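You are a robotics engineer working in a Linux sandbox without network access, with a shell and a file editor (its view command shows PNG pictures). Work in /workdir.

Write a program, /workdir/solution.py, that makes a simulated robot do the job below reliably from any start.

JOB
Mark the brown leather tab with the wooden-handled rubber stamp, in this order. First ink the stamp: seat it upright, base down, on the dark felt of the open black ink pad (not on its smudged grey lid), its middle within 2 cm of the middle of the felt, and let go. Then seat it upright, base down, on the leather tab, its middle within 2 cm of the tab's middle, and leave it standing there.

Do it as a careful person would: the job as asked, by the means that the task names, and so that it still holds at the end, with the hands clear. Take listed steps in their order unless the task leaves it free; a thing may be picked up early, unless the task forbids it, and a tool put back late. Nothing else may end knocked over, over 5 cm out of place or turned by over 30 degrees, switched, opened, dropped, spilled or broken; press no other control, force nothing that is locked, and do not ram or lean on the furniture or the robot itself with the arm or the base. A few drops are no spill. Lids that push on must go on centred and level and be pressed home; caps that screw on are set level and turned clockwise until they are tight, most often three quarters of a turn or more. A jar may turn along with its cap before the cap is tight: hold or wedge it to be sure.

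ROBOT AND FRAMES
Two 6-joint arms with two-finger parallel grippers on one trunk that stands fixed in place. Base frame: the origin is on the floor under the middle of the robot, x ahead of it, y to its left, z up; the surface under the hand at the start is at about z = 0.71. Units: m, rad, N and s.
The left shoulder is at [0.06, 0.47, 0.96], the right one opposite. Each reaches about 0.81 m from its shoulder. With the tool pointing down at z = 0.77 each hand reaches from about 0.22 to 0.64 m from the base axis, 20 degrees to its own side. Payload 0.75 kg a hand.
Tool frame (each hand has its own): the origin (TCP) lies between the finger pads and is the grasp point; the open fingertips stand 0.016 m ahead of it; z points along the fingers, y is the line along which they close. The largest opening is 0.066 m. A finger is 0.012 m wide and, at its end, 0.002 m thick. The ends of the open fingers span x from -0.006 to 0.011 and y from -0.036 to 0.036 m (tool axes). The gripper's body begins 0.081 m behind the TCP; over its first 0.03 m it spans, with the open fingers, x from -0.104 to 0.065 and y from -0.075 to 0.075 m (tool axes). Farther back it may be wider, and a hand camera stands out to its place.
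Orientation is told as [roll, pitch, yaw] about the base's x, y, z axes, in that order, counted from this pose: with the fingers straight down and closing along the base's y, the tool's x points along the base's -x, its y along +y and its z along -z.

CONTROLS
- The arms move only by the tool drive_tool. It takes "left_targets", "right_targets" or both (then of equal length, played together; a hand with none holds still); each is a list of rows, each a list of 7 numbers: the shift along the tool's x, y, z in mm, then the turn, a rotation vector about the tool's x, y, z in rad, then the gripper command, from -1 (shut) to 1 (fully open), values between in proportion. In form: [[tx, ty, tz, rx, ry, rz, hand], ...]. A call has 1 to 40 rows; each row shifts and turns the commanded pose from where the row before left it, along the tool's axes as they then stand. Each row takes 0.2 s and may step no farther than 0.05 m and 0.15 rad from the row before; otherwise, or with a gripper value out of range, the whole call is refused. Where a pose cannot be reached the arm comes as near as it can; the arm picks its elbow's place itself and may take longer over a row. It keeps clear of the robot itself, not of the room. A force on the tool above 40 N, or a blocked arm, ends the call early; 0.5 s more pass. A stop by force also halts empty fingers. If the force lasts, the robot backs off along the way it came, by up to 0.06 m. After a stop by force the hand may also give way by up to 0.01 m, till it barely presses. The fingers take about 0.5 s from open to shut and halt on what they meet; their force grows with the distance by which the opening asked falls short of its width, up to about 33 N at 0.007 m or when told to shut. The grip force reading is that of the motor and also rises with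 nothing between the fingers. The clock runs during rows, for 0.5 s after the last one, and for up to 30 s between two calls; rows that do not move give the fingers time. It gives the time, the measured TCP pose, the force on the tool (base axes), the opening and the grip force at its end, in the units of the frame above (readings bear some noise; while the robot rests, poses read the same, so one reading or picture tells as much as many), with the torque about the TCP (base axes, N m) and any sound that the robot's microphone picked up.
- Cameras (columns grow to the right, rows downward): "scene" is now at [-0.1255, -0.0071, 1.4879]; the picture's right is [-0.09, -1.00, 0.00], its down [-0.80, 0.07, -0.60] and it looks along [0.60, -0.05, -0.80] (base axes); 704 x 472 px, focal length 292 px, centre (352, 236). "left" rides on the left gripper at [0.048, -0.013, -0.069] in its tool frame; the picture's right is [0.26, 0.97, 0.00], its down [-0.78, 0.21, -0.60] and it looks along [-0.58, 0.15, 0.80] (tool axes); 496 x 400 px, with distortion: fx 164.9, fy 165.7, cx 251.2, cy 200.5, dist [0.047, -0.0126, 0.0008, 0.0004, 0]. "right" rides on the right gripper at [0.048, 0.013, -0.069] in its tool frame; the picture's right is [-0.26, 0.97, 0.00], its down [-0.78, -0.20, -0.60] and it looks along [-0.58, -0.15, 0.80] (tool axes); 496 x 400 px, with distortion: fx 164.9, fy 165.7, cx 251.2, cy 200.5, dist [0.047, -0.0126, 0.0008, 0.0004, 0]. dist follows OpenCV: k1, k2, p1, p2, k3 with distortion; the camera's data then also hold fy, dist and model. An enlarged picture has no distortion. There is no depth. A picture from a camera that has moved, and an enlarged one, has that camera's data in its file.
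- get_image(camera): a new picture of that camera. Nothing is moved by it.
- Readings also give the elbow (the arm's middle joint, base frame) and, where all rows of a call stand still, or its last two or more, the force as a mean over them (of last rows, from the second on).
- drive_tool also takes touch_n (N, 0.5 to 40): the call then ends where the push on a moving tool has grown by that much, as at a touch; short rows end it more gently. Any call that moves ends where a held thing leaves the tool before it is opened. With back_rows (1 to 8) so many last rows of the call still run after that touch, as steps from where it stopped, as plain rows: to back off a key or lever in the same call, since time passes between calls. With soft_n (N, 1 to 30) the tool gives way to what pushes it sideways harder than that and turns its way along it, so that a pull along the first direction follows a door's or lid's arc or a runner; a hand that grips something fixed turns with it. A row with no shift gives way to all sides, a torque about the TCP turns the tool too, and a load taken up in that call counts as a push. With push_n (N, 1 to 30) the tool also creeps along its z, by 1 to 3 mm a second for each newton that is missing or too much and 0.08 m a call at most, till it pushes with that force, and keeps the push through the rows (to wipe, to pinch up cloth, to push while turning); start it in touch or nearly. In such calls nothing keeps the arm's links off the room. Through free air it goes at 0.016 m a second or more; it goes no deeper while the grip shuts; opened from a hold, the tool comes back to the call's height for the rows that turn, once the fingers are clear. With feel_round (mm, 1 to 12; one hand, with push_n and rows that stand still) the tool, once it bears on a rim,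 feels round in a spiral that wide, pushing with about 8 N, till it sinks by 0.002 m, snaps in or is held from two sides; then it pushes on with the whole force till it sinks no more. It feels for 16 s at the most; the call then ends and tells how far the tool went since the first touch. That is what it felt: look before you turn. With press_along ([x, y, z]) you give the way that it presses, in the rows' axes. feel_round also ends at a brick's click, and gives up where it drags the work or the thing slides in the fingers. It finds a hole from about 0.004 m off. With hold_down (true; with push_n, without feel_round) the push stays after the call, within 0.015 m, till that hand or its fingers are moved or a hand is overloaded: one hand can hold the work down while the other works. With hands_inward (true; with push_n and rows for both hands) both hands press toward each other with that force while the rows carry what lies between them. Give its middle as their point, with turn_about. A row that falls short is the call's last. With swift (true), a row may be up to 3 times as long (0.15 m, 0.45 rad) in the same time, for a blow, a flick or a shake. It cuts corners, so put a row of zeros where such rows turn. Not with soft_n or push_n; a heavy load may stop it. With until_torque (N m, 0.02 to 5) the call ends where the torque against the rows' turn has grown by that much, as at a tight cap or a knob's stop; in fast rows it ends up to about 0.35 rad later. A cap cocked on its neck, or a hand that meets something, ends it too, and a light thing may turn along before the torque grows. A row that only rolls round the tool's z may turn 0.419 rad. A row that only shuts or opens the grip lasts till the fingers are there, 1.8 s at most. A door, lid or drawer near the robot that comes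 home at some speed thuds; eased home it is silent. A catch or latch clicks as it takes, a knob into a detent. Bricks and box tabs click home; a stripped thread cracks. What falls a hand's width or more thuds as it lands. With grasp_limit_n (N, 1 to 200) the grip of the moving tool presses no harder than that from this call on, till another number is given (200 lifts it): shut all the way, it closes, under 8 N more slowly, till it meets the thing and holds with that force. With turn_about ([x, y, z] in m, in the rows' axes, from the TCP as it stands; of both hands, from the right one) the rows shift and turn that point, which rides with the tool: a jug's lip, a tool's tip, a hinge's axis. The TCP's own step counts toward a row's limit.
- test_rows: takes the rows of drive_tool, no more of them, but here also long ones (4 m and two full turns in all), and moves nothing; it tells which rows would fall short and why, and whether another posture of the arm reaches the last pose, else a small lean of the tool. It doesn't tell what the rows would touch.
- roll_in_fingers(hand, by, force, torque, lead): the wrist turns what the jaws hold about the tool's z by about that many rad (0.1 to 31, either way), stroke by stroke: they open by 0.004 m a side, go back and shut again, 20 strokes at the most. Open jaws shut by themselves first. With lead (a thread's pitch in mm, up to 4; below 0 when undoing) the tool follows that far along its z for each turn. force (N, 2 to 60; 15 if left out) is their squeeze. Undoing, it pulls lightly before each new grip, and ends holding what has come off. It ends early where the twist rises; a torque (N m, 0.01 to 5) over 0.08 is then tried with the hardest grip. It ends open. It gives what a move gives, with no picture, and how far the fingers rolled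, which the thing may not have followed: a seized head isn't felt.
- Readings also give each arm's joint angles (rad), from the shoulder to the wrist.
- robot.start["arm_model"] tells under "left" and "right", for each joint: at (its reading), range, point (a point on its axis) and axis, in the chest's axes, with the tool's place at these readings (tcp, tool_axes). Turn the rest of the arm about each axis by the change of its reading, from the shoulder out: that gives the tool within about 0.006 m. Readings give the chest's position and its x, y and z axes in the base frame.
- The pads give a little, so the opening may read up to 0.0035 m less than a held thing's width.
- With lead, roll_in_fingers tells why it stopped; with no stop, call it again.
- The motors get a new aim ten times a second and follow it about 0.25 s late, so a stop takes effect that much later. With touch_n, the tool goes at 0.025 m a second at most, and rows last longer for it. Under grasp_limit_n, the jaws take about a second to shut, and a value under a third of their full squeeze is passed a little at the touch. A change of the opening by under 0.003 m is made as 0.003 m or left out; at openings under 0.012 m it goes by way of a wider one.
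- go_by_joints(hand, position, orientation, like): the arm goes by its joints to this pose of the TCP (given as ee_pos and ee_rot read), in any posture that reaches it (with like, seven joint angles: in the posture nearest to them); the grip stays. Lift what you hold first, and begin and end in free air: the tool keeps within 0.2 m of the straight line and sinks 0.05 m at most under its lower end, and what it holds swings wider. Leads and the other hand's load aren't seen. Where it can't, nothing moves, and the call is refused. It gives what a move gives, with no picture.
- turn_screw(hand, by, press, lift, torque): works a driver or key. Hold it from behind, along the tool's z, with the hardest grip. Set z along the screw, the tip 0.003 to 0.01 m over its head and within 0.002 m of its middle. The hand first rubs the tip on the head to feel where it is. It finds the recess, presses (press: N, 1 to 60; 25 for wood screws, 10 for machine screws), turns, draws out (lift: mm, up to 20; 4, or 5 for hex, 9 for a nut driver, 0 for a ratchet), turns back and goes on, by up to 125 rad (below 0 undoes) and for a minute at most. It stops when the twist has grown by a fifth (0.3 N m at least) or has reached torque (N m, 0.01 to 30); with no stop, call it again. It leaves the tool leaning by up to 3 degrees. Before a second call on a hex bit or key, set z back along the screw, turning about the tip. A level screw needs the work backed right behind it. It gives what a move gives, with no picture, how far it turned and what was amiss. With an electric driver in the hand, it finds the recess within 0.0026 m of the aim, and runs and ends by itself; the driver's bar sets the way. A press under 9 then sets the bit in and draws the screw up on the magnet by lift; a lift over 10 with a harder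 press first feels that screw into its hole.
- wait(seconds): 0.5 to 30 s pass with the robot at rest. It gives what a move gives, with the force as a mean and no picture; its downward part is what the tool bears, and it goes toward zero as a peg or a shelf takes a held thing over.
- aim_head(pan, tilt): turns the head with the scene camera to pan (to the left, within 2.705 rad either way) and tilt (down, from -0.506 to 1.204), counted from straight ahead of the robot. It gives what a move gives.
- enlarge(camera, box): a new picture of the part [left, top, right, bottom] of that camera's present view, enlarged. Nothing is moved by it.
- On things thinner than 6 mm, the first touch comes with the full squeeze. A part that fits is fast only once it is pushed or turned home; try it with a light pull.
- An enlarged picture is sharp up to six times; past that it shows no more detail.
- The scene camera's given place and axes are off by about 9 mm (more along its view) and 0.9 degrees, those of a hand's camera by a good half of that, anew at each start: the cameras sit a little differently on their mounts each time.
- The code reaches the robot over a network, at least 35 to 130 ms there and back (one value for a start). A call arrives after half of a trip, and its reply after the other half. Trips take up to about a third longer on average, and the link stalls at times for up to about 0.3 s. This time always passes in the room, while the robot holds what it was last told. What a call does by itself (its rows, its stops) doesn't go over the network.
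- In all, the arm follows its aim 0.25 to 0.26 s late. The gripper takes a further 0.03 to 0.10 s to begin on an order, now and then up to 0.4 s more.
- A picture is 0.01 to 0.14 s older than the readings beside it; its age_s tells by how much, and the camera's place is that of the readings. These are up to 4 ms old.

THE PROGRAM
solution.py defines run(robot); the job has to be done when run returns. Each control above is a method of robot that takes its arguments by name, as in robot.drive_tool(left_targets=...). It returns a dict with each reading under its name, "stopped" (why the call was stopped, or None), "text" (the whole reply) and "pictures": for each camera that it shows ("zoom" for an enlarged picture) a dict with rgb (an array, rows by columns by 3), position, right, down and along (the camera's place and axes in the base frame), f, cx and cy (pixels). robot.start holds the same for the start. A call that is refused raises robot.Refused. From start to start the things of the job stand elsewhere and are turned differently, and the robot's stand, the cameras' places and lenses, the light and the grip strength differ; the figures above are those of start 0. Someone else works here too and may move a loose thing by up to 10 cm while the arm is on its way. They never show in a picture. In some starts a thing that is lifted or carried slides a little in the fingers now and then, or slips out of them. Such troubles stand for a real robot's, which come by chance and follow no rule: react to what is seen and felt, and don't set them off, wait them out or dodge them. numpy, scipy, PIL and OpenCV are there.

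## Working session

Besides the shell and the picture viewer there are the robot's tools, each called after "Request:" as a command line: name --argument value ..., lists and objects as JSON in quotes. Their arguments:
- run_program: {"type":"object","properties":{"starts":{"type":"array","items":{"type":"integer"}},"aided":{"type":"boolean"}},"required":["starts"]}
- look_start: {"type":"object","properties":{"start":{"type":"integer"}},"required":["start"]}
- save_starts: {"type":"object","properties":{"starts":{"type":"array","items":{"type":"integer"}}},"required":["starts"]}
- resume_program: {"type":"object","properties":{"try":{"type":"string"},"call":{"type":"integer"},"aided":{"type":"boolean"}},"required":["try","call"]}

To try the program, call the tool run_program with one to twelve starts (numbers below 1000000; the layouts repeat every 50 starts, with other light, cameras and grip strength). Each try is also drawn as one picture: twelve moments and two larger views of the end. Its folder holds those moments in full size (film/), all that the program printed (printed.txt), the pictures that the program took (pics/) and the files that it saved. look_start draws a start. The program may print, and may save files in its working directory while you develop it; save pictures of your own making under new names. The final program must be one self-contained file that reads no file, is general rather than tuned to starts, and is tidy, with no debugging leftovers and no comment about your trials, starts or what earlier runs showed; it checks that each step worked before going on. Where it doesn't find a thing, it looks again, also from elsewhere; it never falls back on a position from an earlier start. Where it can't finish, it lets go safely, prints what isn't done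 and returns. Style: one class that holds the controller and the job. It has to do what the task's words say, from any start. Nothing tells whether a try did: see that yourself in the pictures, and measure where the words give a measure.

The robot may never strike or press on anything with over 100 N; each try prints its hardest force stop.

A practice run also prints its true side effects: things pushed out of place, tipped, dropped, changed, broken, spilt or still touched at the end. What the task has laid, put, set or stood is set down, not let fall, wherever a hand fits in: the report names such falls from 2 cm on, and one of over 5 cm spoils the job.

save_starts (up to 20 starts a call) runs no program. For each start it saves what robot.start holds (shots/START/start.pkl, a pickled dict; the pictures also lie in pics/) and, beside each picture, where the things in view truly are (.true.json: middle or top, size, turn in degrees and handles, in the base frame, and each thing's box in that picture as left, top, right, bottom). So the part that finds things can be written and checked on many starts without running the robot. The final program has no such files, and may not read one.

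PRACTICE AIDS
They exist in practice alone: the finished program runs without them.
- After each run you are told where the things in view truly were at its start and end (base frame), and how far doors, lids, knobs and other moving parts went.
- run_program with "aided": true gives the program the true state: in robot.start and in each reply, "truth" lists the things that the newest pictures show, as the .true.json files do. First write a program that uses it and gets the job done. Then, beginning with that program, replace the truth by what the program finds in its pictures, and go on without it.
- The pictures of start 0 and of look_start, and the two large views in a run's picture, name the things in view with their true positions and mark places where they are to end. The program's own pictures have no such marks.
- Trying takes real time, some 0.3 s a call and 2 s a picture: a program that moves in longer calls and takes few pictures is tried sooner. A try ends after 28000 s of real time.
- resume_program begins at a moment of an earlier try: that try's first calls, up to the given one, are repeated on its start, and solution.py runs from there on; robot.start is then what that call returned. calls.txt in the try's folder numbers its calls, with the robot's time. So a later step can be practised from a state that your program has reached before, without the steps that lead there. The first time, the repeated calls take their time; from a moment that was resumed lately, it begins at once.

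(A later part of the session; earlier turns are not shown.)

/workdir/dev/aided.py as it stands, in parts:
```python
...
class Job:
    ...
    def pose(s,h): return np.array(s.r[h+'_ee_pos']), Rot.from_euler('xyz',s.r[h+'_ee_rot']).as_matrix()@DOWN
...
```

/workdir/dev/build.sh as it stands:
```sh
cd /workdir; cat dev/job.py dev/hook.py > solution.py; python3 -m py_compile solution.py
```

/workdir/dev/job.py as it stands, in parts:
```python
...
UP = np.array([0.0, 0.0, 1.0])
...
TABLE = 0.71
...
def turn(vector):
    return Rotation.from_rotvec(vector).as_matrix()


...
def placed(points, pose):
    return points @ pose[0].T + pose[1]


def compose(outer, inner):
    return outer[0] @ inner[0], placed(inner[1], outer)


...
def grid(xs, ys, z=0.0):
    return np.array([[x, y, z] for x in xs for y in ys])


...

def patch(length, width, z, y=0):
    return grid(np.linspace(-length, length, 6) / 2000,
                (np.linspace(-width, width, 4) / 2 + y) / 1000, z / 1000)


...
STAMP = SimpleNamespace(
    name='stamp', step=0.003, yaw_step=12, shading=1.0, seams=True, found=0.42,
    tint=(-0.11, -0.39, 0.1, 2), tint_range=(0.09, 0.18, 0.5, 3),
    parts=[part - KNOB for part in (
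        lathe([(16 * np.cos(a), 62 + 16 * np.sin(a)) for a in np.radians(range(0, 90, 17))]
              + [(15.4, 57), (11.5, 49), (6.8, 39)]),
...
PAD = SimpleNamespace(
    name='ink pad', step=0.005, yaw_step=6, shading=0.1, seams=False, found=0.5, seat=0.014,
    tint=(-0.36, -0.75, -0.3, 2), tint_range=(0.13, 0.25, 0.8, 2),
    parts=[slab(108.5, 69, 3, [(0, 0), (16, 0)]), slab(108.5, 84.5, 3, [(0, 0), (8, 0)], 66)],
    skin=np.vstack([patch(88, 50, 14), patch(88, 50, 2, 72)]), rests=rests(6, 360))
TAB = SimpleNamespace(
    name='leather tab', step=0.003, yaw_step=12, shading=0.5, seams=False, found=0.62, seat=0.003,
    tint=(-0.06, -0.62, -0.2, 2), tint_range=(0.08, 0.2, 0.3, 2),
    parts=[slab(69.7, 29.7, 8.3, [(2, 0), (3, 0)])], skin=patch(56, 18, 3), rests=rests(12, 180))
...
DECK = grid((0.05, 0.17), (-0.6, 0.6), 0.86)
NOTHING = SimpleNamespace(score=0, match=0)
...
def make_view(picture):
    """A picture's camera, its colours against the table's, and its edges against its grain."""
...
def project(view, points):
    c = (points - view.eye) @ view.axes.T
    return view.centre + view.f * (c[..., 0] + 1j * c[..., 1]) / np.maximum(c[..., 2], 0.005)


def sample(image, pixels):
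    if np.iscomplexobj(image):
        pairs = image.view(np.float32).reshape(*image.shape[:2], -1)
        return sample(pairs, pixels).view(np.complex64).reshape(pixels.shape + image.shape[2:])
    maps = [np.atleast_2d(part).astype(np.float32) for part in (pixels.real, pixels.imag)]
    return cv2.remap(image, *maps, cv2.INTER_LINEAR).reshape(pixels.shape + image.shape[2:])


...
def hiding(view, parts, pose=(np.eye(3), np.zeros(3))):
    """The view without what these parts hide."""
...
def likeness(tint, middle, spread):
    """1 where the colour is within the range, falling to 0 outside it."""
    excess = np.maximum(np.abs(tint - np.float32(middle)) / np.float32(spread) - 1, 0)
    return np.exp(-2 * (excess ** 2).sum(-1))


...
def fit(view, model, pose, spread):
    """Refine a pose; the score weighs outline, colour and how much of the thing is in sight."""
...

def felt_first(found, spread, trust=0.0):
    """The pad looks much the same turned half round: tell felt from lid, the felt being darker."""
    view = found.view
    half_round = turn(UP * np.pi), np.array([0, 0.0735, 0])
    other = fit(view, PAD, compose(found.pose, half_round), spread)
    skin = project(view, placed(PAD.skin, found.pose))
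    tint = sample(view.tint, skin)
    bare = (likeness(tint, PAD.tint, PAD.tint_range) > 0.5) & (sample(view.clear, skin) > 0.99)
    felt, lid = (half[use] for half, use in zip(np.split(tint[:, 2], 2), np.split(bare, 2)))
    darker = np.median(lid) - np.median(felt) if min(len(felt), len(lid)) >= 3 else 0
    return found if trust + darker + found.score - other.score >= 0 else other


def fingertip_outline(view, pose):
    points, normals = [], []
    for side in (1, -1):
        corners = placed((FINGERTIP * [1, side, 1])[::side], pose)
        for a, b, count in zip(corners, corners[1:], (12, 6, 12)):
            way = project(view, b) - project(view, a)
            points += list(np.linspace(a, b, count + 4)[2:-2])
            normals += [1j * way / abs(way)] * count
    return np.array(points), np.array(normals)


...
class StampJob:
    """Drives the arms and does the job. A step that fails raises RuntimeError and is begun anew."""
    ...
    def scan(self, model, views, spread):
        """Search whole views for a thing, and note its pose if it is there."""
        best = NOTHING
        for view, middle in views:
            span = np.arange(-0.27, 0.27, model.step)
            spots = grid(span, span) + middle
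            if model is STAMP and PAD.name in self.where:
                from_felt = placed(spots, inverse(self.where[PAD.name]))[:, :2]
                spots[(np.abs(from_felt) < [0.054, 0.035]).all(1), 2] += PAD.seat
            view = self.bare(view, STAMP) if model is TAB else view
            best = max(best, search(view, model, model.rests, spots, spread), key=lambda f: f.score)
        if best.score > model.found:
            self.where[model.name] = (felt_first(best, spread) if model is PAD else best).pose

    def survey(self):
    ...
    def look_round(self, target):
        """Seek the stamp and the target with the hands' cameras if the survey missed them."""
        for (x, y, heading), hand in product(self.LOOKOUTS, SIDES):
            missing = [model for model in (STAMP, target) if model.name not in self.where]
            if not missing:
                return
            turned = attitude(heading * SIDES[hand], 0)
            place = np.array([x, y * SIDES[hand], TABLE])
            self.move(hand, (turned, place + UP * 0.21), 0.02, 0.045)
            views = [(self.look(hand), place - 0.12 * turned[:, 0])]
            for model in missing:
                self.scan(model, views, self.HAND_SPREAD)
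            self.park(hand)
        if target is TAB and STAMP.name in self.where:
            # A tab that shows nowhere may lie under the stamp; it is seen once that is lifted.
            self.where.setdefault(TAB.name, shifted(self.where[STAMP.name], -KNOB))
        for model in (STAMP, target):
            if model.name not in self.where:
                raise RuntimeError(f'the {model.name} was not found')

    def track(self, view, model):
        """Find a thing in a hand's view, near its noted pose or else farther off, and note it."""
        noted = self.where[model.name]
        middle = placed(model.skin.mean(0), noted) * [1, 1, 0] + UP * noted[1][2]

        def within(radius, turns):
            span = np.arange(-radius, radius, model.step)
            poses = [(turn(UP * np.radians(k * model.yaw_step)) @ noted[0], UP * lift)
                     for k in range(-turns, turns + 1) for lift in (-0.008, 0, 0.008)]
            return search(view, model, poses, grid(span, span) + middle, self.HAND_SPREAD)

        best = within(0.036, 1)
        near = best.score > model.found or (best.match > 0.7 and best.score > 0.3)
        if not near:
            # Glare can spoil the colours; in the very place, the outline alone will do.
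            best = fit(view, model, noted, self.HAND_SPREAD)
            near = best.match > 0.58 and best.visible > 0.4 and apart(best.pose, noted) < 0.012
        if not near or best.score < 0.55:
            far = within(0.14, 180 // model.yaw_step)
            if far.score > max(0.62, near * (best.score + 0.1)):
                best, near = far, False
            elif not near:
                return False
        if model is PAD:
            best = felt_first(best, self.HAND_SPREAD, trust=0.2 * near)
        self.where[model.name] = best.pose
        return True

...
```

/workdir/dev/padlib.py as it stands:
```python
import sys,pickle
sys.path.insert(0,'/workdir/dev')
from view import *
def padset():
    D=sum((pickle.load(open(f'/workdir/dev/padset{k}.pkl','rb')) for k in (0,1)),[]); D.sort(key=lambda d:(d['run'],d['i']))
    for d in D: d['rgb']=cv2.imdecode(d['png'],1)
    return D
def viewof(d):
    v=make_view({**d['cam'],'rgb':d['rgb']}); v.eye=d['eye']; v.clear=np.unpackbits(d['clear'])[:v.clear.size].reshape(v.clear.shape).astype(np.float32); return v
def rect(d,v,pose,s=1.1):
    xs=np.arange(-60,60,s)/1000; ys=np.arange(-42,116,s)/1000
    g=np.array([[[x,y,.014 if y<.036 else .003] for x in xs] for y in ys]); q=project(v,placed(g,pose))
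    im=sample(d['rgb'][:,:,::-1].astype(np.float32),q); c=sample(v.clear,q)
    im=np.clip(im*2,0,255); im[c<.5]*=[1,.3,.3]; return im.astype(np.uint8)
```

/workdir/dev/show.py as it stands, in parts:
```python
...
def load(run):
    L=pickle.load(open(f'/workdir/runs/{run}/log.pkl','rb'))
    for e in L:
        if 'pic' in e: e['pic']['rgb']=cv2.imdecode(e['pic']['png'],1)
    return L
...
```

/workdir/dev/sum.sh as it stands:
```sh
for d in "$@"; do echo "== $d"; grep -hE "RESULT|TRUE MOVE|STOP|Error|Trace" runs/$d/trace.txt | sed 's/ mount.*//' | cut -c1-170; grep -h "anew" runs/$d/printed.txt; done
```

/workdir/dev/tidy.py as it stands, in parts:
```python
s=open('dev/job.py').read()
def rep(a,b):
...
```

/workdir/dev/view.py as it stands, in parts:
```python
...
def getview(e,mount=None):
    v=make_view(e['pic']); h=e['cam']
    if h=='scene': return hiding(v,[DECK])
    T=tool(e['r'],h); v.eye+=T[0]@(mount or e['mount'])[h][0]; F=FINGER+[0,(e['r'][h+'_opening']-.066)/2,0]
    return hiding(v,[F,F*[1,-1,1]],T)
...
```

```bash
cd /workdir && cp dev/job.py dev/job_v4.py && cat > dev/edit2.py <<'EOF'
s=open('dev/job.py').read()
def rep(a,b):
    global s
    assert s.count(a)==1,(s.count(a),a)
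    s=s.replace(a,b)
i,j=s.index('def felt_first('),s.index('def fingertip_outline(')
s=s[:i]+'''def felt_darkness(view, pose):
    """How much darker the pad's felt looks than its lid in this pose; 0 where one is hidden."""
    shades = []
    for half in (patch(80, 44, 14, count=20), patch(80, 44, 3, 73.5, count=20)):
        pixels = project(view, placed(half, pose))
        tint = sample(view.tint, pixels)[sample(view.clear, pixels) > 0.99]
        grey = likeness(tint[:, :2], PAD.tint[:2], PAD.tint_range[:2]) > 0.5
        if grey.sum() < 0.13 * len(half):
            return 0.0
        shades.append(np.median(tint[grey, 2]))
    return shades[1] - shades[0]


def felt_first(found, darkness, spread):
    """The pad's outline fits either way round: take the dark half for the felt, if one is."""
    if abs(darkness) < 0.1:
        return NOTHING
    half_round = turn(UP * np.pi), np.array([0, 0.0735, 0])
    return found if darkness > 0 else fit(found.view, PAD, compose(found.pose, half_round), spread)


'''+s[j:]
rep('''def patch(length, width, z, y=0):
    return grid(np.linspace(-length, length, 6) / 2000,
                (np.linspace(-width, width, 4) / 2 + y) / 1000, z / 1000)
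''','''def patch(length, width, z, y=0, count=6):
    return grid(np.linspace(-length, length, count) / 2000,
                (np.linspace(-width, width, count * 2 // 3) / 2 + y) / 1000, z / 1000)
''')
rep('''        if best.score > model.found:
            self.where[model.name] = (felt_first(best, spread) if model is PAD else best).pose
''','''        if best.score <= model.found:
            return
        if model is PAD:
            darkness = max((felt_darkness(view, best.pose) for view, _ in views), key=abs)
            best = felt_first(best, darkness, spread)
        if best is not NOTHING:
            self.where[model.name] = best.pose
''')
rep('''            missing = [model for model in (STAMP, target) if model.name not in self.where]
            if not missing:
                return
''','''            missing = [model for model in (PAD, STAMP, TAB) if model.name not in self.where]
            if not any(model is STAMP or model is target for model in missing):
                return
''')
rep('''                best, near = far, False
            elif not near:
                return False
        if model is PAD:
            best = felt_first(best, self.HAND_SPREAD, trust=0.2 * near)
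        self.where[model.name] = best.pose
''','''                best = far
            elif not near:
                return False
        if model is PAD:
            # The hand shades the pad, so the way it lay before has a say as well.
            darkness = felt_darkness(view, best.pose) + 0.25 * best.pose[0][:, 0] @ noted[0][:, 0]
            best = felt_first(best, darkness, self.HAND_SPREAD)
            if best is NOTHING:
                return False
        self.where[model.name] = best.pose
''')
open('dev/job.py','w').write(s)
EOF
python3 dev/edit2.py && awk 'length>100{print FILENAME":"NR": "length}' dev/job.py; cd dev; cat > padscan.py <<'EOF'
# the program's own scan over every logged pair of scene tiles, and its hand-view rule from both sides
from padlib import *
import itertools,glob,json
D=padset(); k=int(sys.argv[1]); bad=0; n=0
def pic(p):
    d=json.load(open(p[:-4]+'.json')); d['rgb']=cv2.imread(p)[:,:,::-1].copy(); return d
runs=sorted({d['run'] for d in D})[k::2]
for run in runs:
    t=[d for d in D if d['run']==run][0]['t']
    if run>='016':
        P=sorted(glob.glob(f'/workdir/runs/{run}/pics/*.png')); S=[i for i,p in enumerate(P) if p.endswith('scene.png')][1:]
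        pairs=[[hiding(make_view(pic(P[j])),[DECK]) for j in (s+1,s+2)] for s in (S[0],S[-2])]
    else:
        L=load(run); S=[i for i,e in enumerate(L) if e['cam']=='scene']; pairs=[[getview(L[i]) for i in p] for p in (S[:2],S[-4:-2]) if p]
    res=[]
    for p in pairs:
        J=StampJob.__new__(StampJob); J.where={}
        J.scan(PAD,[(v,np.array([.4,y,TABLE])) for v,y in zip(p,(.2,-.2))],J.SCENE_SPREAD); w=J.where.get('ink pad'); n+=1
        res.append('none' if w is None else 'ok' if np.hypot(*(w[1][:2]-t[:2]))<.045 and np.cos(np.arctan2(w[0][1,0],w[0][0,0])-np.radians(t[2]))>.98 else 'WRONG')
    if set(res)!={'ok'}: print(run,res,flush=True)
print(n,'surveys')
c={}
for d in D[k::2]:
    if d['kind']!='hand': continue
    v=viewof(d)
    for side,sg in (('true',1),('wrong',-1)):
        x=felt_darkness(v,d[side][0])+.25*sg; r='none' if abs(x)<.1 else 'ok' if x*sg>0 else 'WRONG'; c[side,r]=c.get((side,r),0)+1
print(c)
EOF
(OMP_NUM_THREADS=1 python3 padscan.py 0 > f1.txt 2>&1 & OMP_NUM_THREADS=1 python3 padscan.py 1 > f2.txt 2>&1; wait); cat f1.txt f2.txt
```

```text
48 surveys
{('true', 'ok'): 75, ('wrong', 'ok'): 75}
010_start10 ['none', 'none']
013_start105 ['ok', 'none']
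48 surveys
{('true', 'ok'): 74, ('wrong', 'ok'): 74}
```

```bash
cd /workdir && sh dev/build.sh && echo built
```

```text
built
```

Request:
run_program --starts '[39,60,79,78]' --aided true

```text
start 39: the program ran to its end; ended at 126 s after 82 calls; force stops 0; side effects: none; picture: runs/018_start39/film.png
truly, at the start (base frame, m): rubber stamp middle [0.279, 0.167, 0.749], turned -90.0 degrees; ink pad top [0.381, -0.025, 0.724], turned 99.0 degrees; middle of the leather tab top [0.405, -0.146, 0.713], turned 93.0 degrees; leather tab middle [0.405, -0.146, 0.712], turned 3.0 degrees; snap fastener middle [0.478, -0.151, 0.712], turned -55.0 degrees; snap fastener middle [0.489, -0.167, 0.712], turned -53.0 degrees; snap fastener middle [0.499, -0.15, 0.712], turned -85.0 degrees; ink pad middle [0.345, -0.031, 0.718], turned 99.0 degrees; zip bag middle [0.496, -0.091, 0.711], its own corners [[0.458, -0.129, 0.711], [0.516, -0.141, 0.711], [0.534, -0.058, 0.711], [0.475, -0.045, 0.711]], 100% lying open; snap fastener middle [0.511, -0.17, 0.712], turned -86.0 degrees; snap tray middle [0.532, 0.124, 0.734], turned -90.0 degrees; snap fastener middle [0.538, -0.099, 0.712], turned -44.0 degrees; snap fastener middle [0.543, -0.116, 0.712], turned -64.0 degrees; snap fastener middle [0.548, -0.084, 0.712], turned -17.0 degrees; snap fastener middle [0.541, -0.066, 0.712], turned -18.0 degrees; shirt button middle [0.569, -0.137, 0.711], turned -6.0 degrees
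truly, at the end (base frame, m): rubber stamp middle [0.408, -0.142, 0.752], turned 3.0 degrees; ink pad top [0.381, -0.025, 0.724], turned 99.0 degrees; middle of the leather tab top [0.405, -0.146, 0.713], turned 93.0 degrees; zip bag middle [0.476, 0.423, 0.741], its own corners [[0.532, 0.434, 0.737], [0.482, 0.482, 0.746], [0.42, 0.415, 0.746], [0.474, 0.369, 0.746]], 100% lying open; zip bag middle [0.502, 0.426, 0.742], its own corners [[0.492, 0.364, 0.743], [0.555, 0.392, 0.744], [0.513, 0.486, 0.741], [0.451, 0.453, 0.751]], 100% lying open; zip bag middle [0.514, 0.36, 0.741], its own corners [[0.463, 0.407, 0.749], [0.457, 0.322, 0.732], [0.561, 0.313, 0.747], [0.567, 0.398, 0.739]], 100% lying open; zip bag middle [0.515, 0.475, 0.742], its own corners [[0.54, 0.414, 0.739], [0.58, 0.483, 0.74], [0.492, 0.533, 0.751], [0.455, 0.464, 0.751]], 100% lying open; zip bag middle [0.507, 0.504, 0.738], its own corners [[0.509, 0.443, 0.736], [0.565, 0.484, 0.738], [0.508, 0.56, 0.725], [0.453, 0.516, 0.724]], 97% lying open; zip bag middle [0.55, 0.445, 0.74], its own corners [[0.553, 0.378, 0.738], [0.615, 0.43, 0.74], [0.549, 0.509, 0.747], [0.489, 0.455, 0.741]], 100% lying open; zip bag middle [0.537, 0.324, 0.742], its own corners [[0.543, 0.386, 0.738], [0.482, 0.354, 0.746], [0.528, 0.265, 0.739], [0.59, 0.299, 0.745]], 100% lying open; bag wad middle [0.554, 0.386, 0.726], turned -93.0 degrees; bag wad middle [0.554, 0.464, 0.726], turned -87.0 degrees; zip bag middle [0.571, 0.501, 0.743], its own corners [[0.532, 0.542, 0.748], [0.519, 0.483, 0.743], [0.607, 0.462, 0.743], [0.62, 0.521, 0.738]], 100% lying open; zip bag middle [0.6, 0.44, 0.741], its own corners [[0.6, 0.503, 0.737], [0.541, 0.463, 0.744], [0.597, 0.38, 0.737], [0.656, 0.42, 0.748]], 100%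 lying open; zip bag middle [0.598, 0.368, 0.74], its own corners [[0.534, 0.391, 0.744], [0.547, 0.322, 0.743], [0.656, 0.343, 0.737], [0.642, 0.41, 0.752]], 100% lying open; plastic basin middle [0.585, 0.424, 0.728], turned -90.0 degrees
The stamp stands on the ink pad.
The stamp stands on the leather tab.

start 60: the program ran to its end; ended at 145 s after 89 calls; force stops 0; side effects: none; picture: runs/018_start60/film.png
truly, at the start (base frame, m): rubber stamp middle [0.468, 0.11, 0.749], turned -90.0 degrees; ink pad top [0.241, 0.014, 0.724], turned -107.0 degrees; middle of the leather tab top [0.439, -0.236, 0.713], turned 62.0 degrees; leather tab middle [0.439, -0.236, 0.712], turned -28.0 degrees; snap tray middle [0.582, 0.123, 0.734], turned -90.0 degrees; ink pad middle [0.276, 0.003, 0.718], turned -107.0 degrees; snap fastener middle [0.528, -0.151, 0.712], turned -56.0 degrees; snap fastener middle [0.539, -0.168, 0.712], turned -53.0 degrees; snap fastener middle [0.549, -0.151, 0.712], turned -85.0 degrees; snap fastener middle [0.561, -0.17, 0.712], turned -86.0 degrees; zip bag middle [0.546, -0.091, 0.711], its own corners [[0.508, -0.129, 0.711], [0.566, -0.141, 0.711], [0.584, -0.058, 0.711], [0.525, -0.046, 0.711]], 100% lying open; zip bag middle [0.587, 0.324, 0.742], its own corners [[0.593, 0.386, 0.738], [0.532, 0.354, 0.746], [0.578, 0.264, 0.739], [0.64, 0.299, 0.745]], 100% lying open; zip bag middle [0.564, 0.36, 0.741], its own corners [[0.513, 0.407, 0.749], [0.507, 0.322, 0.732], [0.611, 0.313, 0.747], [0.618, 0.398, 0.739]], 100% lying open; snap fastener middle [0.588, -0.099, 0.712], turned -44.0 degrees; zip bag middle [0.644, 0.325, 0.741], its own corners [[0.689, 0.363, 0.734], [0.62, 0.378, 0.739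], [0.601, 0.29, 0.749], [0.671, 0.277, 0.753]], 100% lying open; zip bag middle [0.526, 0.423, 0.741], its own corners [[0.582, 0.434, 0.737], [0.532, 0.482, 0.746], [0.47, 0.414, 0.746], [0.524, 0.369, 0.746]], 100% lying open
truly, at the end (base frame, m): rubber stamp middle [0.443, -0.238, 0.752], turned 150.0 degrees; ink pad top [0.242, 0.014, 0.724], turned -107.0 degrees; middle of the leather tab top [0.439, -0.236, 0.713], turned 62.0 degrees; zip bag middle [0.526, 0.423, 0.741], its own corners [[0.582, 0.434, 0.737], [0.532, 0.482, 0.746], [0.47, 0.414, 0.746], [0.524, 0.369, 0.746]], 100% lying open; zip bag middle [0.552, 0.426, 0.742], its own corners [[0.542, 0.364, 0.743], [0.605, 0.392, 0.744], [0.563, 0.486, 0.741], [0.501, 0.453, 0.751]], 100% lying open; zip bag middle [0.564, 0.36, 0.741], its own corners [[0.513, 0.407, 0.749], [0.507, 0.322, 0.732], [0.611, 0.313, 0.747], [0.618, 0.398, 0.739]], 100% lying open; zip bag middle [0.565, 0.475, 0.742], its own corners [[0.59, 0.414, 0.739], [0.63, 0.482, 0.74], [0.542, 0.533, 0.751], [0.505, 0.464, 0.751]], 100% lying open; zip bag middle [0.557, 0.504, 0.738], its own corners [[0.559, 0.442, 0.736], [0.615, 0.484, 0.738], [0.558, 0.56, 0.725], [0.503, 0.516, 0.724]], 97% lying open; leather tab middle [0.439, -0.236, 0.712], turned -28.0 degrees; zip bag middle [0.6, 0.445, 0.74], its own corners [[0.603, 0.378, 0.738], [0.665, 0.43, 0.74], [0.599, 0.509, 0.747], [0.539, 0.455, 0.741]], 100% lying open; zip bag middle [0.587, 0.324, 0.742], its own corners [[0.593, 0.386, 0.738], [0.532, 0.354, 0.746], [0.578, 0.264, 0.739], [0.64, 0.299, 0.745]], 100% lying open; bag wad middle [0.604, 0.386, 0.726], turned -93.0 degrees; bag wad middle [0.604, 0.464, 0.726], turned -87.0 degrees; zip bag middle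 [0.621, 0.501, 0.743], its own corners [[0.582, 0.542, 0.748], [0.569, 0.483, 0.743], [0.657, 0.462, 0.743], [0.67, 0.521, 0.738]], 100% lying open; zip bag middle [0.65, 0.439, 0.741], its own corners [[0.65, 0.502, 0.737], [0.591, 0.463, 0.744], [0.647, 0.38, 0.737], [0.706, 0.42, 0.748]], 100% lying open; zip bag middle [0.648, 0.367, 0.74], its own corners [[0.584, 0.391, 0.744], [0.598, 0.322, 0.743], [0.707, 0.343, 0.737], [0.692, 0.41, 0.752]], 100% lying open
The stamp stands on the ink pad.
The stamp stands on the leather tab.

start 79: the program ran to its end; ended at 183 s after 111 calls; force stops 0; side effects: none; picture: runs/018_start79/film.png
truly, at the start (base frame, m): rubber stamp middle [0.236, 0.205, 0.749], turned -90.0 degrees; ink pad top [0.246, -0.076, 0.724], turned -65.0 degrees; middle of the leather tab top [0.405, -0.062, 0.713], turned -98.0 degrees; leather tab middle [0.405, -0.062, 0.712], turned 172.0 degrees; ink pad middle [0.279, -0.061, 0.718], turned -65.0 degrees; snap fastener middle [0.528, -0.101, 0.712], turned -56.0 degrees; snap fastener middle [0.539, -0.118, 0.712], turned -53.0 degrees; snap fastener middle [0.549, -0.101, 0.712], turned -85.0 degrees; snap fastener middle [0.561, -0.12, 0.712], turned -86.0 degrees; snap tray middle [0.582, 0.173, 0.734], turned -90.0 degrees; zip bag middle [0.546, -0.041, 0.711], its own corners [[0.508, -0.079, 0.711], [0.566, -0.091, 0.711], [0.584, -0.008, 0.711], [0.525, 0.004, 0.711]], 100% lying open; zip bag middle [0.587, 0.374, 0.742], its own corners [[0.593, 0.436, 0.738], [0.532, 0.404, 0.746], [0.578, 0.314, 0.739], [0.64, 0.349, 0.745]], 100% lying open; zip bag middle [0.564, 0.41, 0.741], its own corners [[0.513, 0.457, 0.749], [0.507, 0.372, 0.732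], [0.611, 0.363, 0.747], [0.618, 0.448, 0.739]], 100% lying open; snap fastener middle [0.593, -0.067, 0.712], turned -64.0 degrees; snap fastener middle [0.588, -0.049, 0.712], turned -44.0 degrees; snap fastener middle [0.598, -0.034, 0.712], turned -17.0 degrees
truly, at the end (base frame, m): rubber stamp middle [0.41, -0.063, 0.752], turned -8.0 degrees; ink pad top [0.246, -0.076, 0.724], turned -65.0 degrees; middle of the leather tab top [0.405, -0.063, 0.713], turned -98.0 degrees; zip bag middle [0.526, 0.473, 0.741], its own corners [[0.582, 0.484, 0.737], [0.532, 0.532, 0.746], [0.47, 0.464, 0.746], [0.524, 0.419, 0.746]], 100% lying open; zip bag middle [0.552, 0.476, 0.742], its own corners [[0.542, 0.414, 0.743], [0.605, 0.442, 0.744], [0.563, 0.536, 0.741], [0.501, 0.503, 0.751]], 100% lying open; zip bag middle [0.564, 0.41, 0.741], its own corners [[0.513, 0.457, 0.749], [0.507, 0.372, 0.732], [0.611, 0.363, 0.747], [0.618, 0.448, 0.739]], 100% lying open; zip bag middle [0.587, 0.374, 0.742], its own corners [[0.593, 0.436, 0.738], [0.532, 0.404, 0.746], [0.578, 0.314, 0.739], [0.64, 0.349, 0.745]], 100% lying open; zip bag middle [0.565, 0.525, 0.742], its own corners [[0.59, 0.464, 0.739], [0.63, 0.532, 0.74], [0.542, 0.583, 0.751], [0.505, 0.514, 0.751]], 100% lying open; zip bag middle [0.557, 0.554, 0.738], its own corners [[0.559, 0.492, 0.736], [0.615, 0.534, 0.738], [0.558, 0.61, 0.725], [0.503, 0.566, 0.724]], 97% lying open; zip bag middle [0.6, 0.495, 0.74], its own corners [[0.603, 0.428, 0.738], [0.665, 0.48, 0.74], [0.599, 0.559, 0.747], [0.539, 0.505, 0.741]], 100% lying open; bag wad middle [0.604, 0.436, 0.726], turned -93.0 degrees; bag wad middle [0.604, 0.514, 0.726], turned -87.0 degrees; zip bag middle [0.648, 0.417, 0.74], its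 own corners [[0.584, 0.441, 0.744], [0.598, 0.372, 0.743], [0.707, 0.393, 0.737], [0.692, 0.46, 0.752]], 100% lying open; zip bag middle [0.645, 0.375, 0.741], its own corners [[0.689, 0.413, 0.734], [0.62, 0.428, 0.739], [0.601, 0.34, 0.749], [0.671, 0.327, 0.753]], 100% lying open; zip bag middle [0.622, 0.551, 0.743], its own corners [[0.582, 0.592, 0.748], [0.569, 0.533, 0.743], [0.657, 0.512, 0.743], [0.67, 0.571, 0.738]], 100% lying open; zip bag middle [0.65, 0.489, 0.741], its own corners [[0.65, 0.552, 0.737], [0.591, 0.513, 0.744], [0.647, 0.43, 0.737], [0.706, 0.47, 0.748]], 100% lying open
The stamp stands on the ink pad.
The stamp stands on the leather tab.

start 78: the program ran to its end; ended at 128 s after 86 calls; force stops 0; side effects: none; picture: runs/018_start78/film.png
truly, at the start (base frame, m): rubber stamp middle [0.299, 0.205, 0.749], turned -90.0 degrees; ink pad top [0.485, 0.078, 0.724], turned 74.0 degrees; middle of the leather tab top [0.395, -0.175, 0.713], turned -75.0 degrees; leather tab middle [0.395, -0.175, 0.712], turned -165.0 degrees; ink pad middle [0.45, 0.088, 0.718], turned 74.0 degrees; zip bag middle [0.596, -0.091, 0.711], its own corners [[0.558, -0.129, 0.711], [0.616, -0.141, 0.711], [0.634, -0.058, 0.711], [0.575, -0.046, 0.711]], 100% lying open; zip bag middle [0.614, 0.36, 0.741], its own corners [[0.563, 0.407, 0.749], [0.557, 0.322, 0.732], [0.661, 0.313, 0.747], [0.668, 0.397, 0.739]], 100% lying open; snap tray middle [0.632, 0.123, 0.734], turned -90.0 degrees; zip bag middle [0.637, 0.324, 0.742], its own corners [[0.643, 0.386, 0.738], [0.582, 0.354, 0.746], [0.628, 0.264, 0.739], [0.69, 0.299, 0.745]], 100% lying open; zip bag middle [0.576, 0.423, 0.741], its own corners [[0.632,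 0.433, 0.737], [0.582, 0.482, 0.746], [0.52, 0.414, 0.746], [0.574, 0.369, 0.746]], 100% lying open; zip bag middle [0.602, 0.426, 0.742], its own corners [[0.592, 0.364, 0.743], [0.655, 0.392, 0.744], [0.613, 0.485, 0.741], [0.551, 0.453, 0.751]], 100% lying open; zip bag middle [0.694, 0.325, 0.741], its own corners [[0.739, 0.363, 0.734], [0.67, 0.378, 0.739], [0.651, 0.29, 0.749], [0.721, 0.277, 0.753]], 100% lying open; bag wad middle [0.654, 0.386, 0.726], turned -93.0 degrees; zip bag middle [0.615, 0.475, 0.742], its own corners [[0.64, 0.414, 0.739], [0.68, 0.482, 0.74], [0.592, 0.533, 0.751], [0.555, 0.464, 0.751]], 100% lying open; zip bag middle [0.698, 0.367, 0.74], its own corners [[0.634, 0.391, 0.744], [0.648, 0.322, 0.743], [0.757, 0.343, 0.737], [0.742, 0.41, 0.752]], 100% lying open
truly, at the end (base frame, m): rubber stamp middle [0.397, -0.169, 0.752], turned -166.0 degrees; ink pad top [0.485, 0.078, 0.724], turned 74.0 degrees; middle of the leather tab top [0.395, -0.175, 0.713], turned -75.0 degrees; zip bag middle [0.576, 0.423, 0.741], its own corners [[0.632, 0.433, 0.737], [0.582, 0.482, 0.746], [0.52, 0.414, 0.746], [0.574, 0.369, 0.746]], 100% lying open; zip bag middle [0.602, 0.426, 0.742], its own corners [[0.592, 0.364, 0.743], [0.655, 0.392, 0.744], [0.613, 0.485, 0.741], [0.551, 0.453, 0.751]], 100% lying open; zip bag middle [0.614, 0.36, 0.741], its own corners [[0.563, 0.407, 0.749], [0.557, 0.322, 0.732], [0.661, 0.313, 0.747], [0.668, 0.397, 0.739]], 100% lying open; zip bag middle [0.615, 0.475, 0.742], its own corners [[0.64, 0.414, 0.739], [0.68, 0.482, 0.74], [0.592, 0.533, 0.751], [0.555, 0.464, 0.751]], 100% lying open; zip bag middle [0.607, 0.504, 0.738], its own corners [[0.609, 0.442, 0.736], [0.665, 0.484, 0.738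], [0.608, 0.56, 0.725], [0.553, 0.516, 0.724]], 97% lying open; leather tab middle [0.395, -0.175, 0.712], turned -165.0 degrees; zip bag middle [0.637, 0.324, 0.742], its own corners [[0.643, 0.386, 0.738], [0.582, 0.354, 0.746], [0.628, 0.264, 0.739], [0.69, 0.299, 0.745]], 100% lying open; zip bag middle [0.65, 0.445, 0.74], its own corners [[0.653, 0.378, 0.738], [0.715, 0.43, 0.74], [0.649, 0.509, 0.747], [0.589, 0.455, 0.741]], 100% lying open; bag wad middle [0.654, 0.386, 0.726], turned -93.0 degrees; bag wad middle [0.654, 0.464, 0.726], turned -87.0 degrees; zip bag middle [0.671, 0.501, 0.743], its own corners [[0.632, 0.542, 0.748], [0.619, 0.483, 0.743], [0.707, 0.462, 0.743], [0.72, 0.521, 0.738]], 100% lying open; zip bag middle [0.7, 0.439, 0.741], its own corners [[0.7, 0.502, 0.737], [0.641, 0.463, 0.744], [0.697, 0.38, 0.737], [0.756, 0.42, 0.748]], 100% lying open; zip bag middle [0.698, 0.367, 0.74], its own corners [[0.634, 0.391, 0.744], [0.648, 0.322, 0.743], [0.757, 0.343, 0.737], [0.742, 0.41, 0.752]], 100% lying open
The stamp stands on the ink pad.
The stamp stands on the leather tab.
```

```bash
cd /workdir; sh dev/sum.sh $(cd runs; ls -d 018_*); echo; cat runs/018_start60/trace.txt | head -60
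```

```text
== 018_start39
RESULT ink pad True TRUE off [ 1. -1.] yaw -1 tilt 0 seen [4] t 69.3
RESULT leather tab True TRUE off [3. 4.] yaw 0 tilt 0 seen [['ink pad', 'stamp']] t 126.0
== 018_start60
RESULT ink pad True TRUE off [ 1. -4.] yaw 0 tilt 0 seen [6] t 75.7
RESULT leather tab True TRUE off [ 4. -2.] yaw -2 tilt 0 seen [['ink pad', 'stamp']] t 144.9
== 018_start78
RESULT ink pad True TRUE off [0. 1.] yaw 0 tilt 0 seen [2] t 63.1
RESULT leather tab True TRUE off [2. 6.] yaw -1 tilt 0 seen [['ink pad', 'stamp']] t 127.2
== 018_start79
RESULT ink pad True TRUE off [-1.  2.] yaw 0 tilt 0 seen [5] t 124.1
RESULT leather tab True TRUE off [5. 0.] yaw 0 tilt 0 seen [['ink pad', 'stamp']] t 183.1

    pic 0 ink pad 60 0.84 v0.6 [245.  17. 709.] err [ 4.  3. -1.] yaw -0 lean 0/None 4.7s
    pic 1 ink pad 60 0.85 v0.6 [245.  17. 709.] err [ 4.  3. -1.] yaw -0 lean 0/None 3.6s
    pic 0 stamp 75 0.72 v1.0 [469. 111. 769.] err [ 1.  1. -2.] yaw -1 lean 0/0 17.5s
    pic 1 leather tab 15 0.92 v1.0 [ 443. -229.  705.] err [ 4.  7. -4.] yaw 0 lean 1/0 1.1s
plan left -120 16 7.9 direct True 0.9s t 7.3
  move hover l 3 calls, off [-0.9 -0.1  0.1] call 11
    pic 2 stamp 9 0.53 v1.0 [468. 110. 775.] err [ 0. -0.  4.] yaw -4 lean 2/0 0.2s
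    pic 2 stamp 93 0.52 v1.0 [468. 109. 774.] err [-0. -1.  3.] yaw -3 lean 2/0 3.4s
plan left -120 16 2.9 direct True 0.7s t 33.4
  move home_in l 1 calls, off [ 1.8 -0.6 -0.4] call 13
    pic 3 stamp 9 0.57 v1.0 [469. 110. 774.] err [1. 0. 3.] yaw -3 lean 2/0 0.2s
  move home_in l 1 calls, off [ 0.3 -0.2 -0.3] call 15
    pic 4 stamp 9 0.56 v1.0 [469. 111. 774.] err [1. 1. 3.] yaw -3 lean 2/0 0.2s
  move home_in l 1 calls, off [-0.6 -0.5  0.7] call 17
    pic 5 stamp 9 0.60 v1.0 [470. 112. 773.] err [2. 2. 2.] yaw -2 lean 2/0 0.3s
  move lift l 3 calls, off [ 1.  -0.9  1.2] call 22
    pic 6 held 0.59 v0.8 [ 2.9  0.  -9.2] open 0.0252 32.5 foot 0.749 0.748 err [2. 2. 2.] yaw -2 lean 2/0 Fz -6.4
  move bring_over l 3 calls, off [ 0.3  1.7 -0.3] call 26
    pic 7 held 0.73 v0.8 [ 2.9  0.  -9.2] open 0.0252 32.5 foot 0.747 0.746 err [2. 2. 1.] yaw -1 lean 0/2 Fz -6.7
    pic 7 ink pad 9 0.69 v0.7 [241.  15. 715.] err [-0.  1.  5.] yaw -1 lean 1/None 0.1s
  move bring_over l 2 calls, off [-1.9  0.7 -0.1] call 29
    pic 8 held 0.73 v0.8 [ 2.9  0.  -9.2] open 0.0252 32.4 foot 0.745 0.744 err [3. 2. 1.] yaw -2 lean 1/1 Fz 5.0
  move set_down l 1 calls, off [ 1.1 -0.3 -0. ] call 31
    pic 9 held 0.73 v0.8 [ 2.9  0.  -9.2] open 0.0252 31.8 foot 0.724 0.724 err [3. 3. 1.] yaw -1 lean 2/0 Fz 8.8
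  move set_down l 2 calls, off [ 1.4 -1.6  1.5] call 38
    pic 10 stamp 9 0.74 v1.0 [243.  12. 788.] err [1. 2. 3.] yaw -1 lean 2/0 0.5s
    pic 11 ink pad 60 0.85 v0.6 [245.  17. 709.] err [ 4.  3. -1.] yaw -0 lean 0/None 2.5s
    pic 12 ink pad 60 0.85 v0.6 [245.  17. 709.] err [ 4.  3. -1.] yaw -0 lean 0/None 1.7s
    pic 11 stamp 75 0.80 v0.8 [248.  12. 784.] err [ 6.  2. -1.] yaw 0 lean 0/0 7.7s
    pic 12 stamp 75 0.82 v0.8 [248.  12. 784.] err [ 6.  2. -1.] yaw 0 lean 0/0 6.1s
    pic 12 leather tab 15 0.91 v1.0 [ 443. -229.  705.] err [ 4.  7. -4.] yaw 0 lean 1/0 0.7s
RESULT ink pad True TRUE off [ 1. -4.] yaw 0 tilt 0 seen [6] t 75.7 mount {'l': (array([2.7, 2.8, 8.1]), 0.8), 'r': (array([0., 0., 0.]), 0.0)}
plan right 120 16 9.0 direct True 0.1s t 75.7
  move hover r 3 calls, off [ 2.5  2.  -0.6] call 49
    pic 13 stamp 9 0.76 v1.0 [245.  16. 776.] err [ 3.  6. -9.] yaw 4 lean 2/0 0.1s
plan right 60 0 8.2 direct True 0.1s t 102.2
  move hover r 2 calls, off [ 0.4  0.3 -0. ] call 52
    pic 14 stamp 9 0.74 v1.0 [244.  15. 785.] err [ 2.  5. -0.] yaw 3 lean 2/0 0.2s
plan right 135 16 5.7 direct True 0.0s t 106.5
  move hover r 2 calls, off [-0.3 -0.4  1.1] call 55
    pic 15 stamp 9 0.79 v1.0 [247.  11. 782.] err [ 5.  1. -3.] yaw 3 lean 2/0 0.2s
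plan right 135 16 5.7 direct True 0.1s t 111.0
  move home_in r 2 calls, off [-0.3 -0.1 -2.2] call 58
    pic 16 stamp 9 0.77 v1.0 [245.  11. 781.] err [ 3.  1. -4.] yaw 4 lean 2/0 0.2s
  move home_in r 1 calls, off [ 0.5 -0.2  3. ] call 60
    pic 17 stamp 9 0.76 v1.0 [243.  12. 780.] err [ 1.  2. -5.] yaw 4 lean 2/0 0.2s
  move home_in r 1 calls, off [0.5 0.4 0.6] call 62
    pic 18 stamp 9 0.77 v1.0 [242.  12. 781.] err [-0.  2. -4.] yaw 4 lean 2/0 0.2s
  move lift r 1 calls, off [ 0.1 -0.7 -4.1] call 65
    pic 19 held 0.78 v0.8 [-0.3  0.  -9.2] open 0.0252 32.9 foot 0.744 0.749 err [-1.  2. -5.] yaw 4 lean 2/1 Fz -8.4
  move bring_over r 6 calls, off [ 0.4 -1.4 -2.4] call 72
    pic 20 held 0.66 v0.8 [-0.3  0.  -9.2] open 0.0252 33.0 foot 0.741 0.741 err [-5.  5. -0.] yaw 5 lean 1/4 Fz -8.5
    pic 20 leather tab 9 0.94 v1.0 [ 441. -234.  712.] err [2. 2. 3.] yaw 4 lean 1/0 0.3s
  move bring_over r 1 calls, off [-2.  -0.1  0.3] call 74
    pic 21 held 0.70 v0.8 [-0.3  0.  -9.2] open 0.0252 32.9 foot 0.742 0.743 err [-4.  4. -1.] yaw 5 lean 1/2 Fz -6.6
  move set_down r 1 calls, off [-0.1  0.4  1.6] call 76
    pic 22 held 0.75 v0.8 [-0.3  0.  -9.2] open 0.0252 33.4 foot 0.711 0.713 err [-4.  5. -1.] yaw 6 lean 2/0 Fz 10.2
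  move set_down r 1 calls, off [4.8 2.4 3.9] call 82
    pic 23 stamp 9 0.73 v1.0 [ 443. -234.  775.] err [-0.  4.  1.] yaw 5 lean 2/0 0.2s
    pic 24 ink pad 60 0.84 v0.6 [245.  17. 709.] err [ 3.  3. -1.] yaw -0 lean 0/None 2.1s
```

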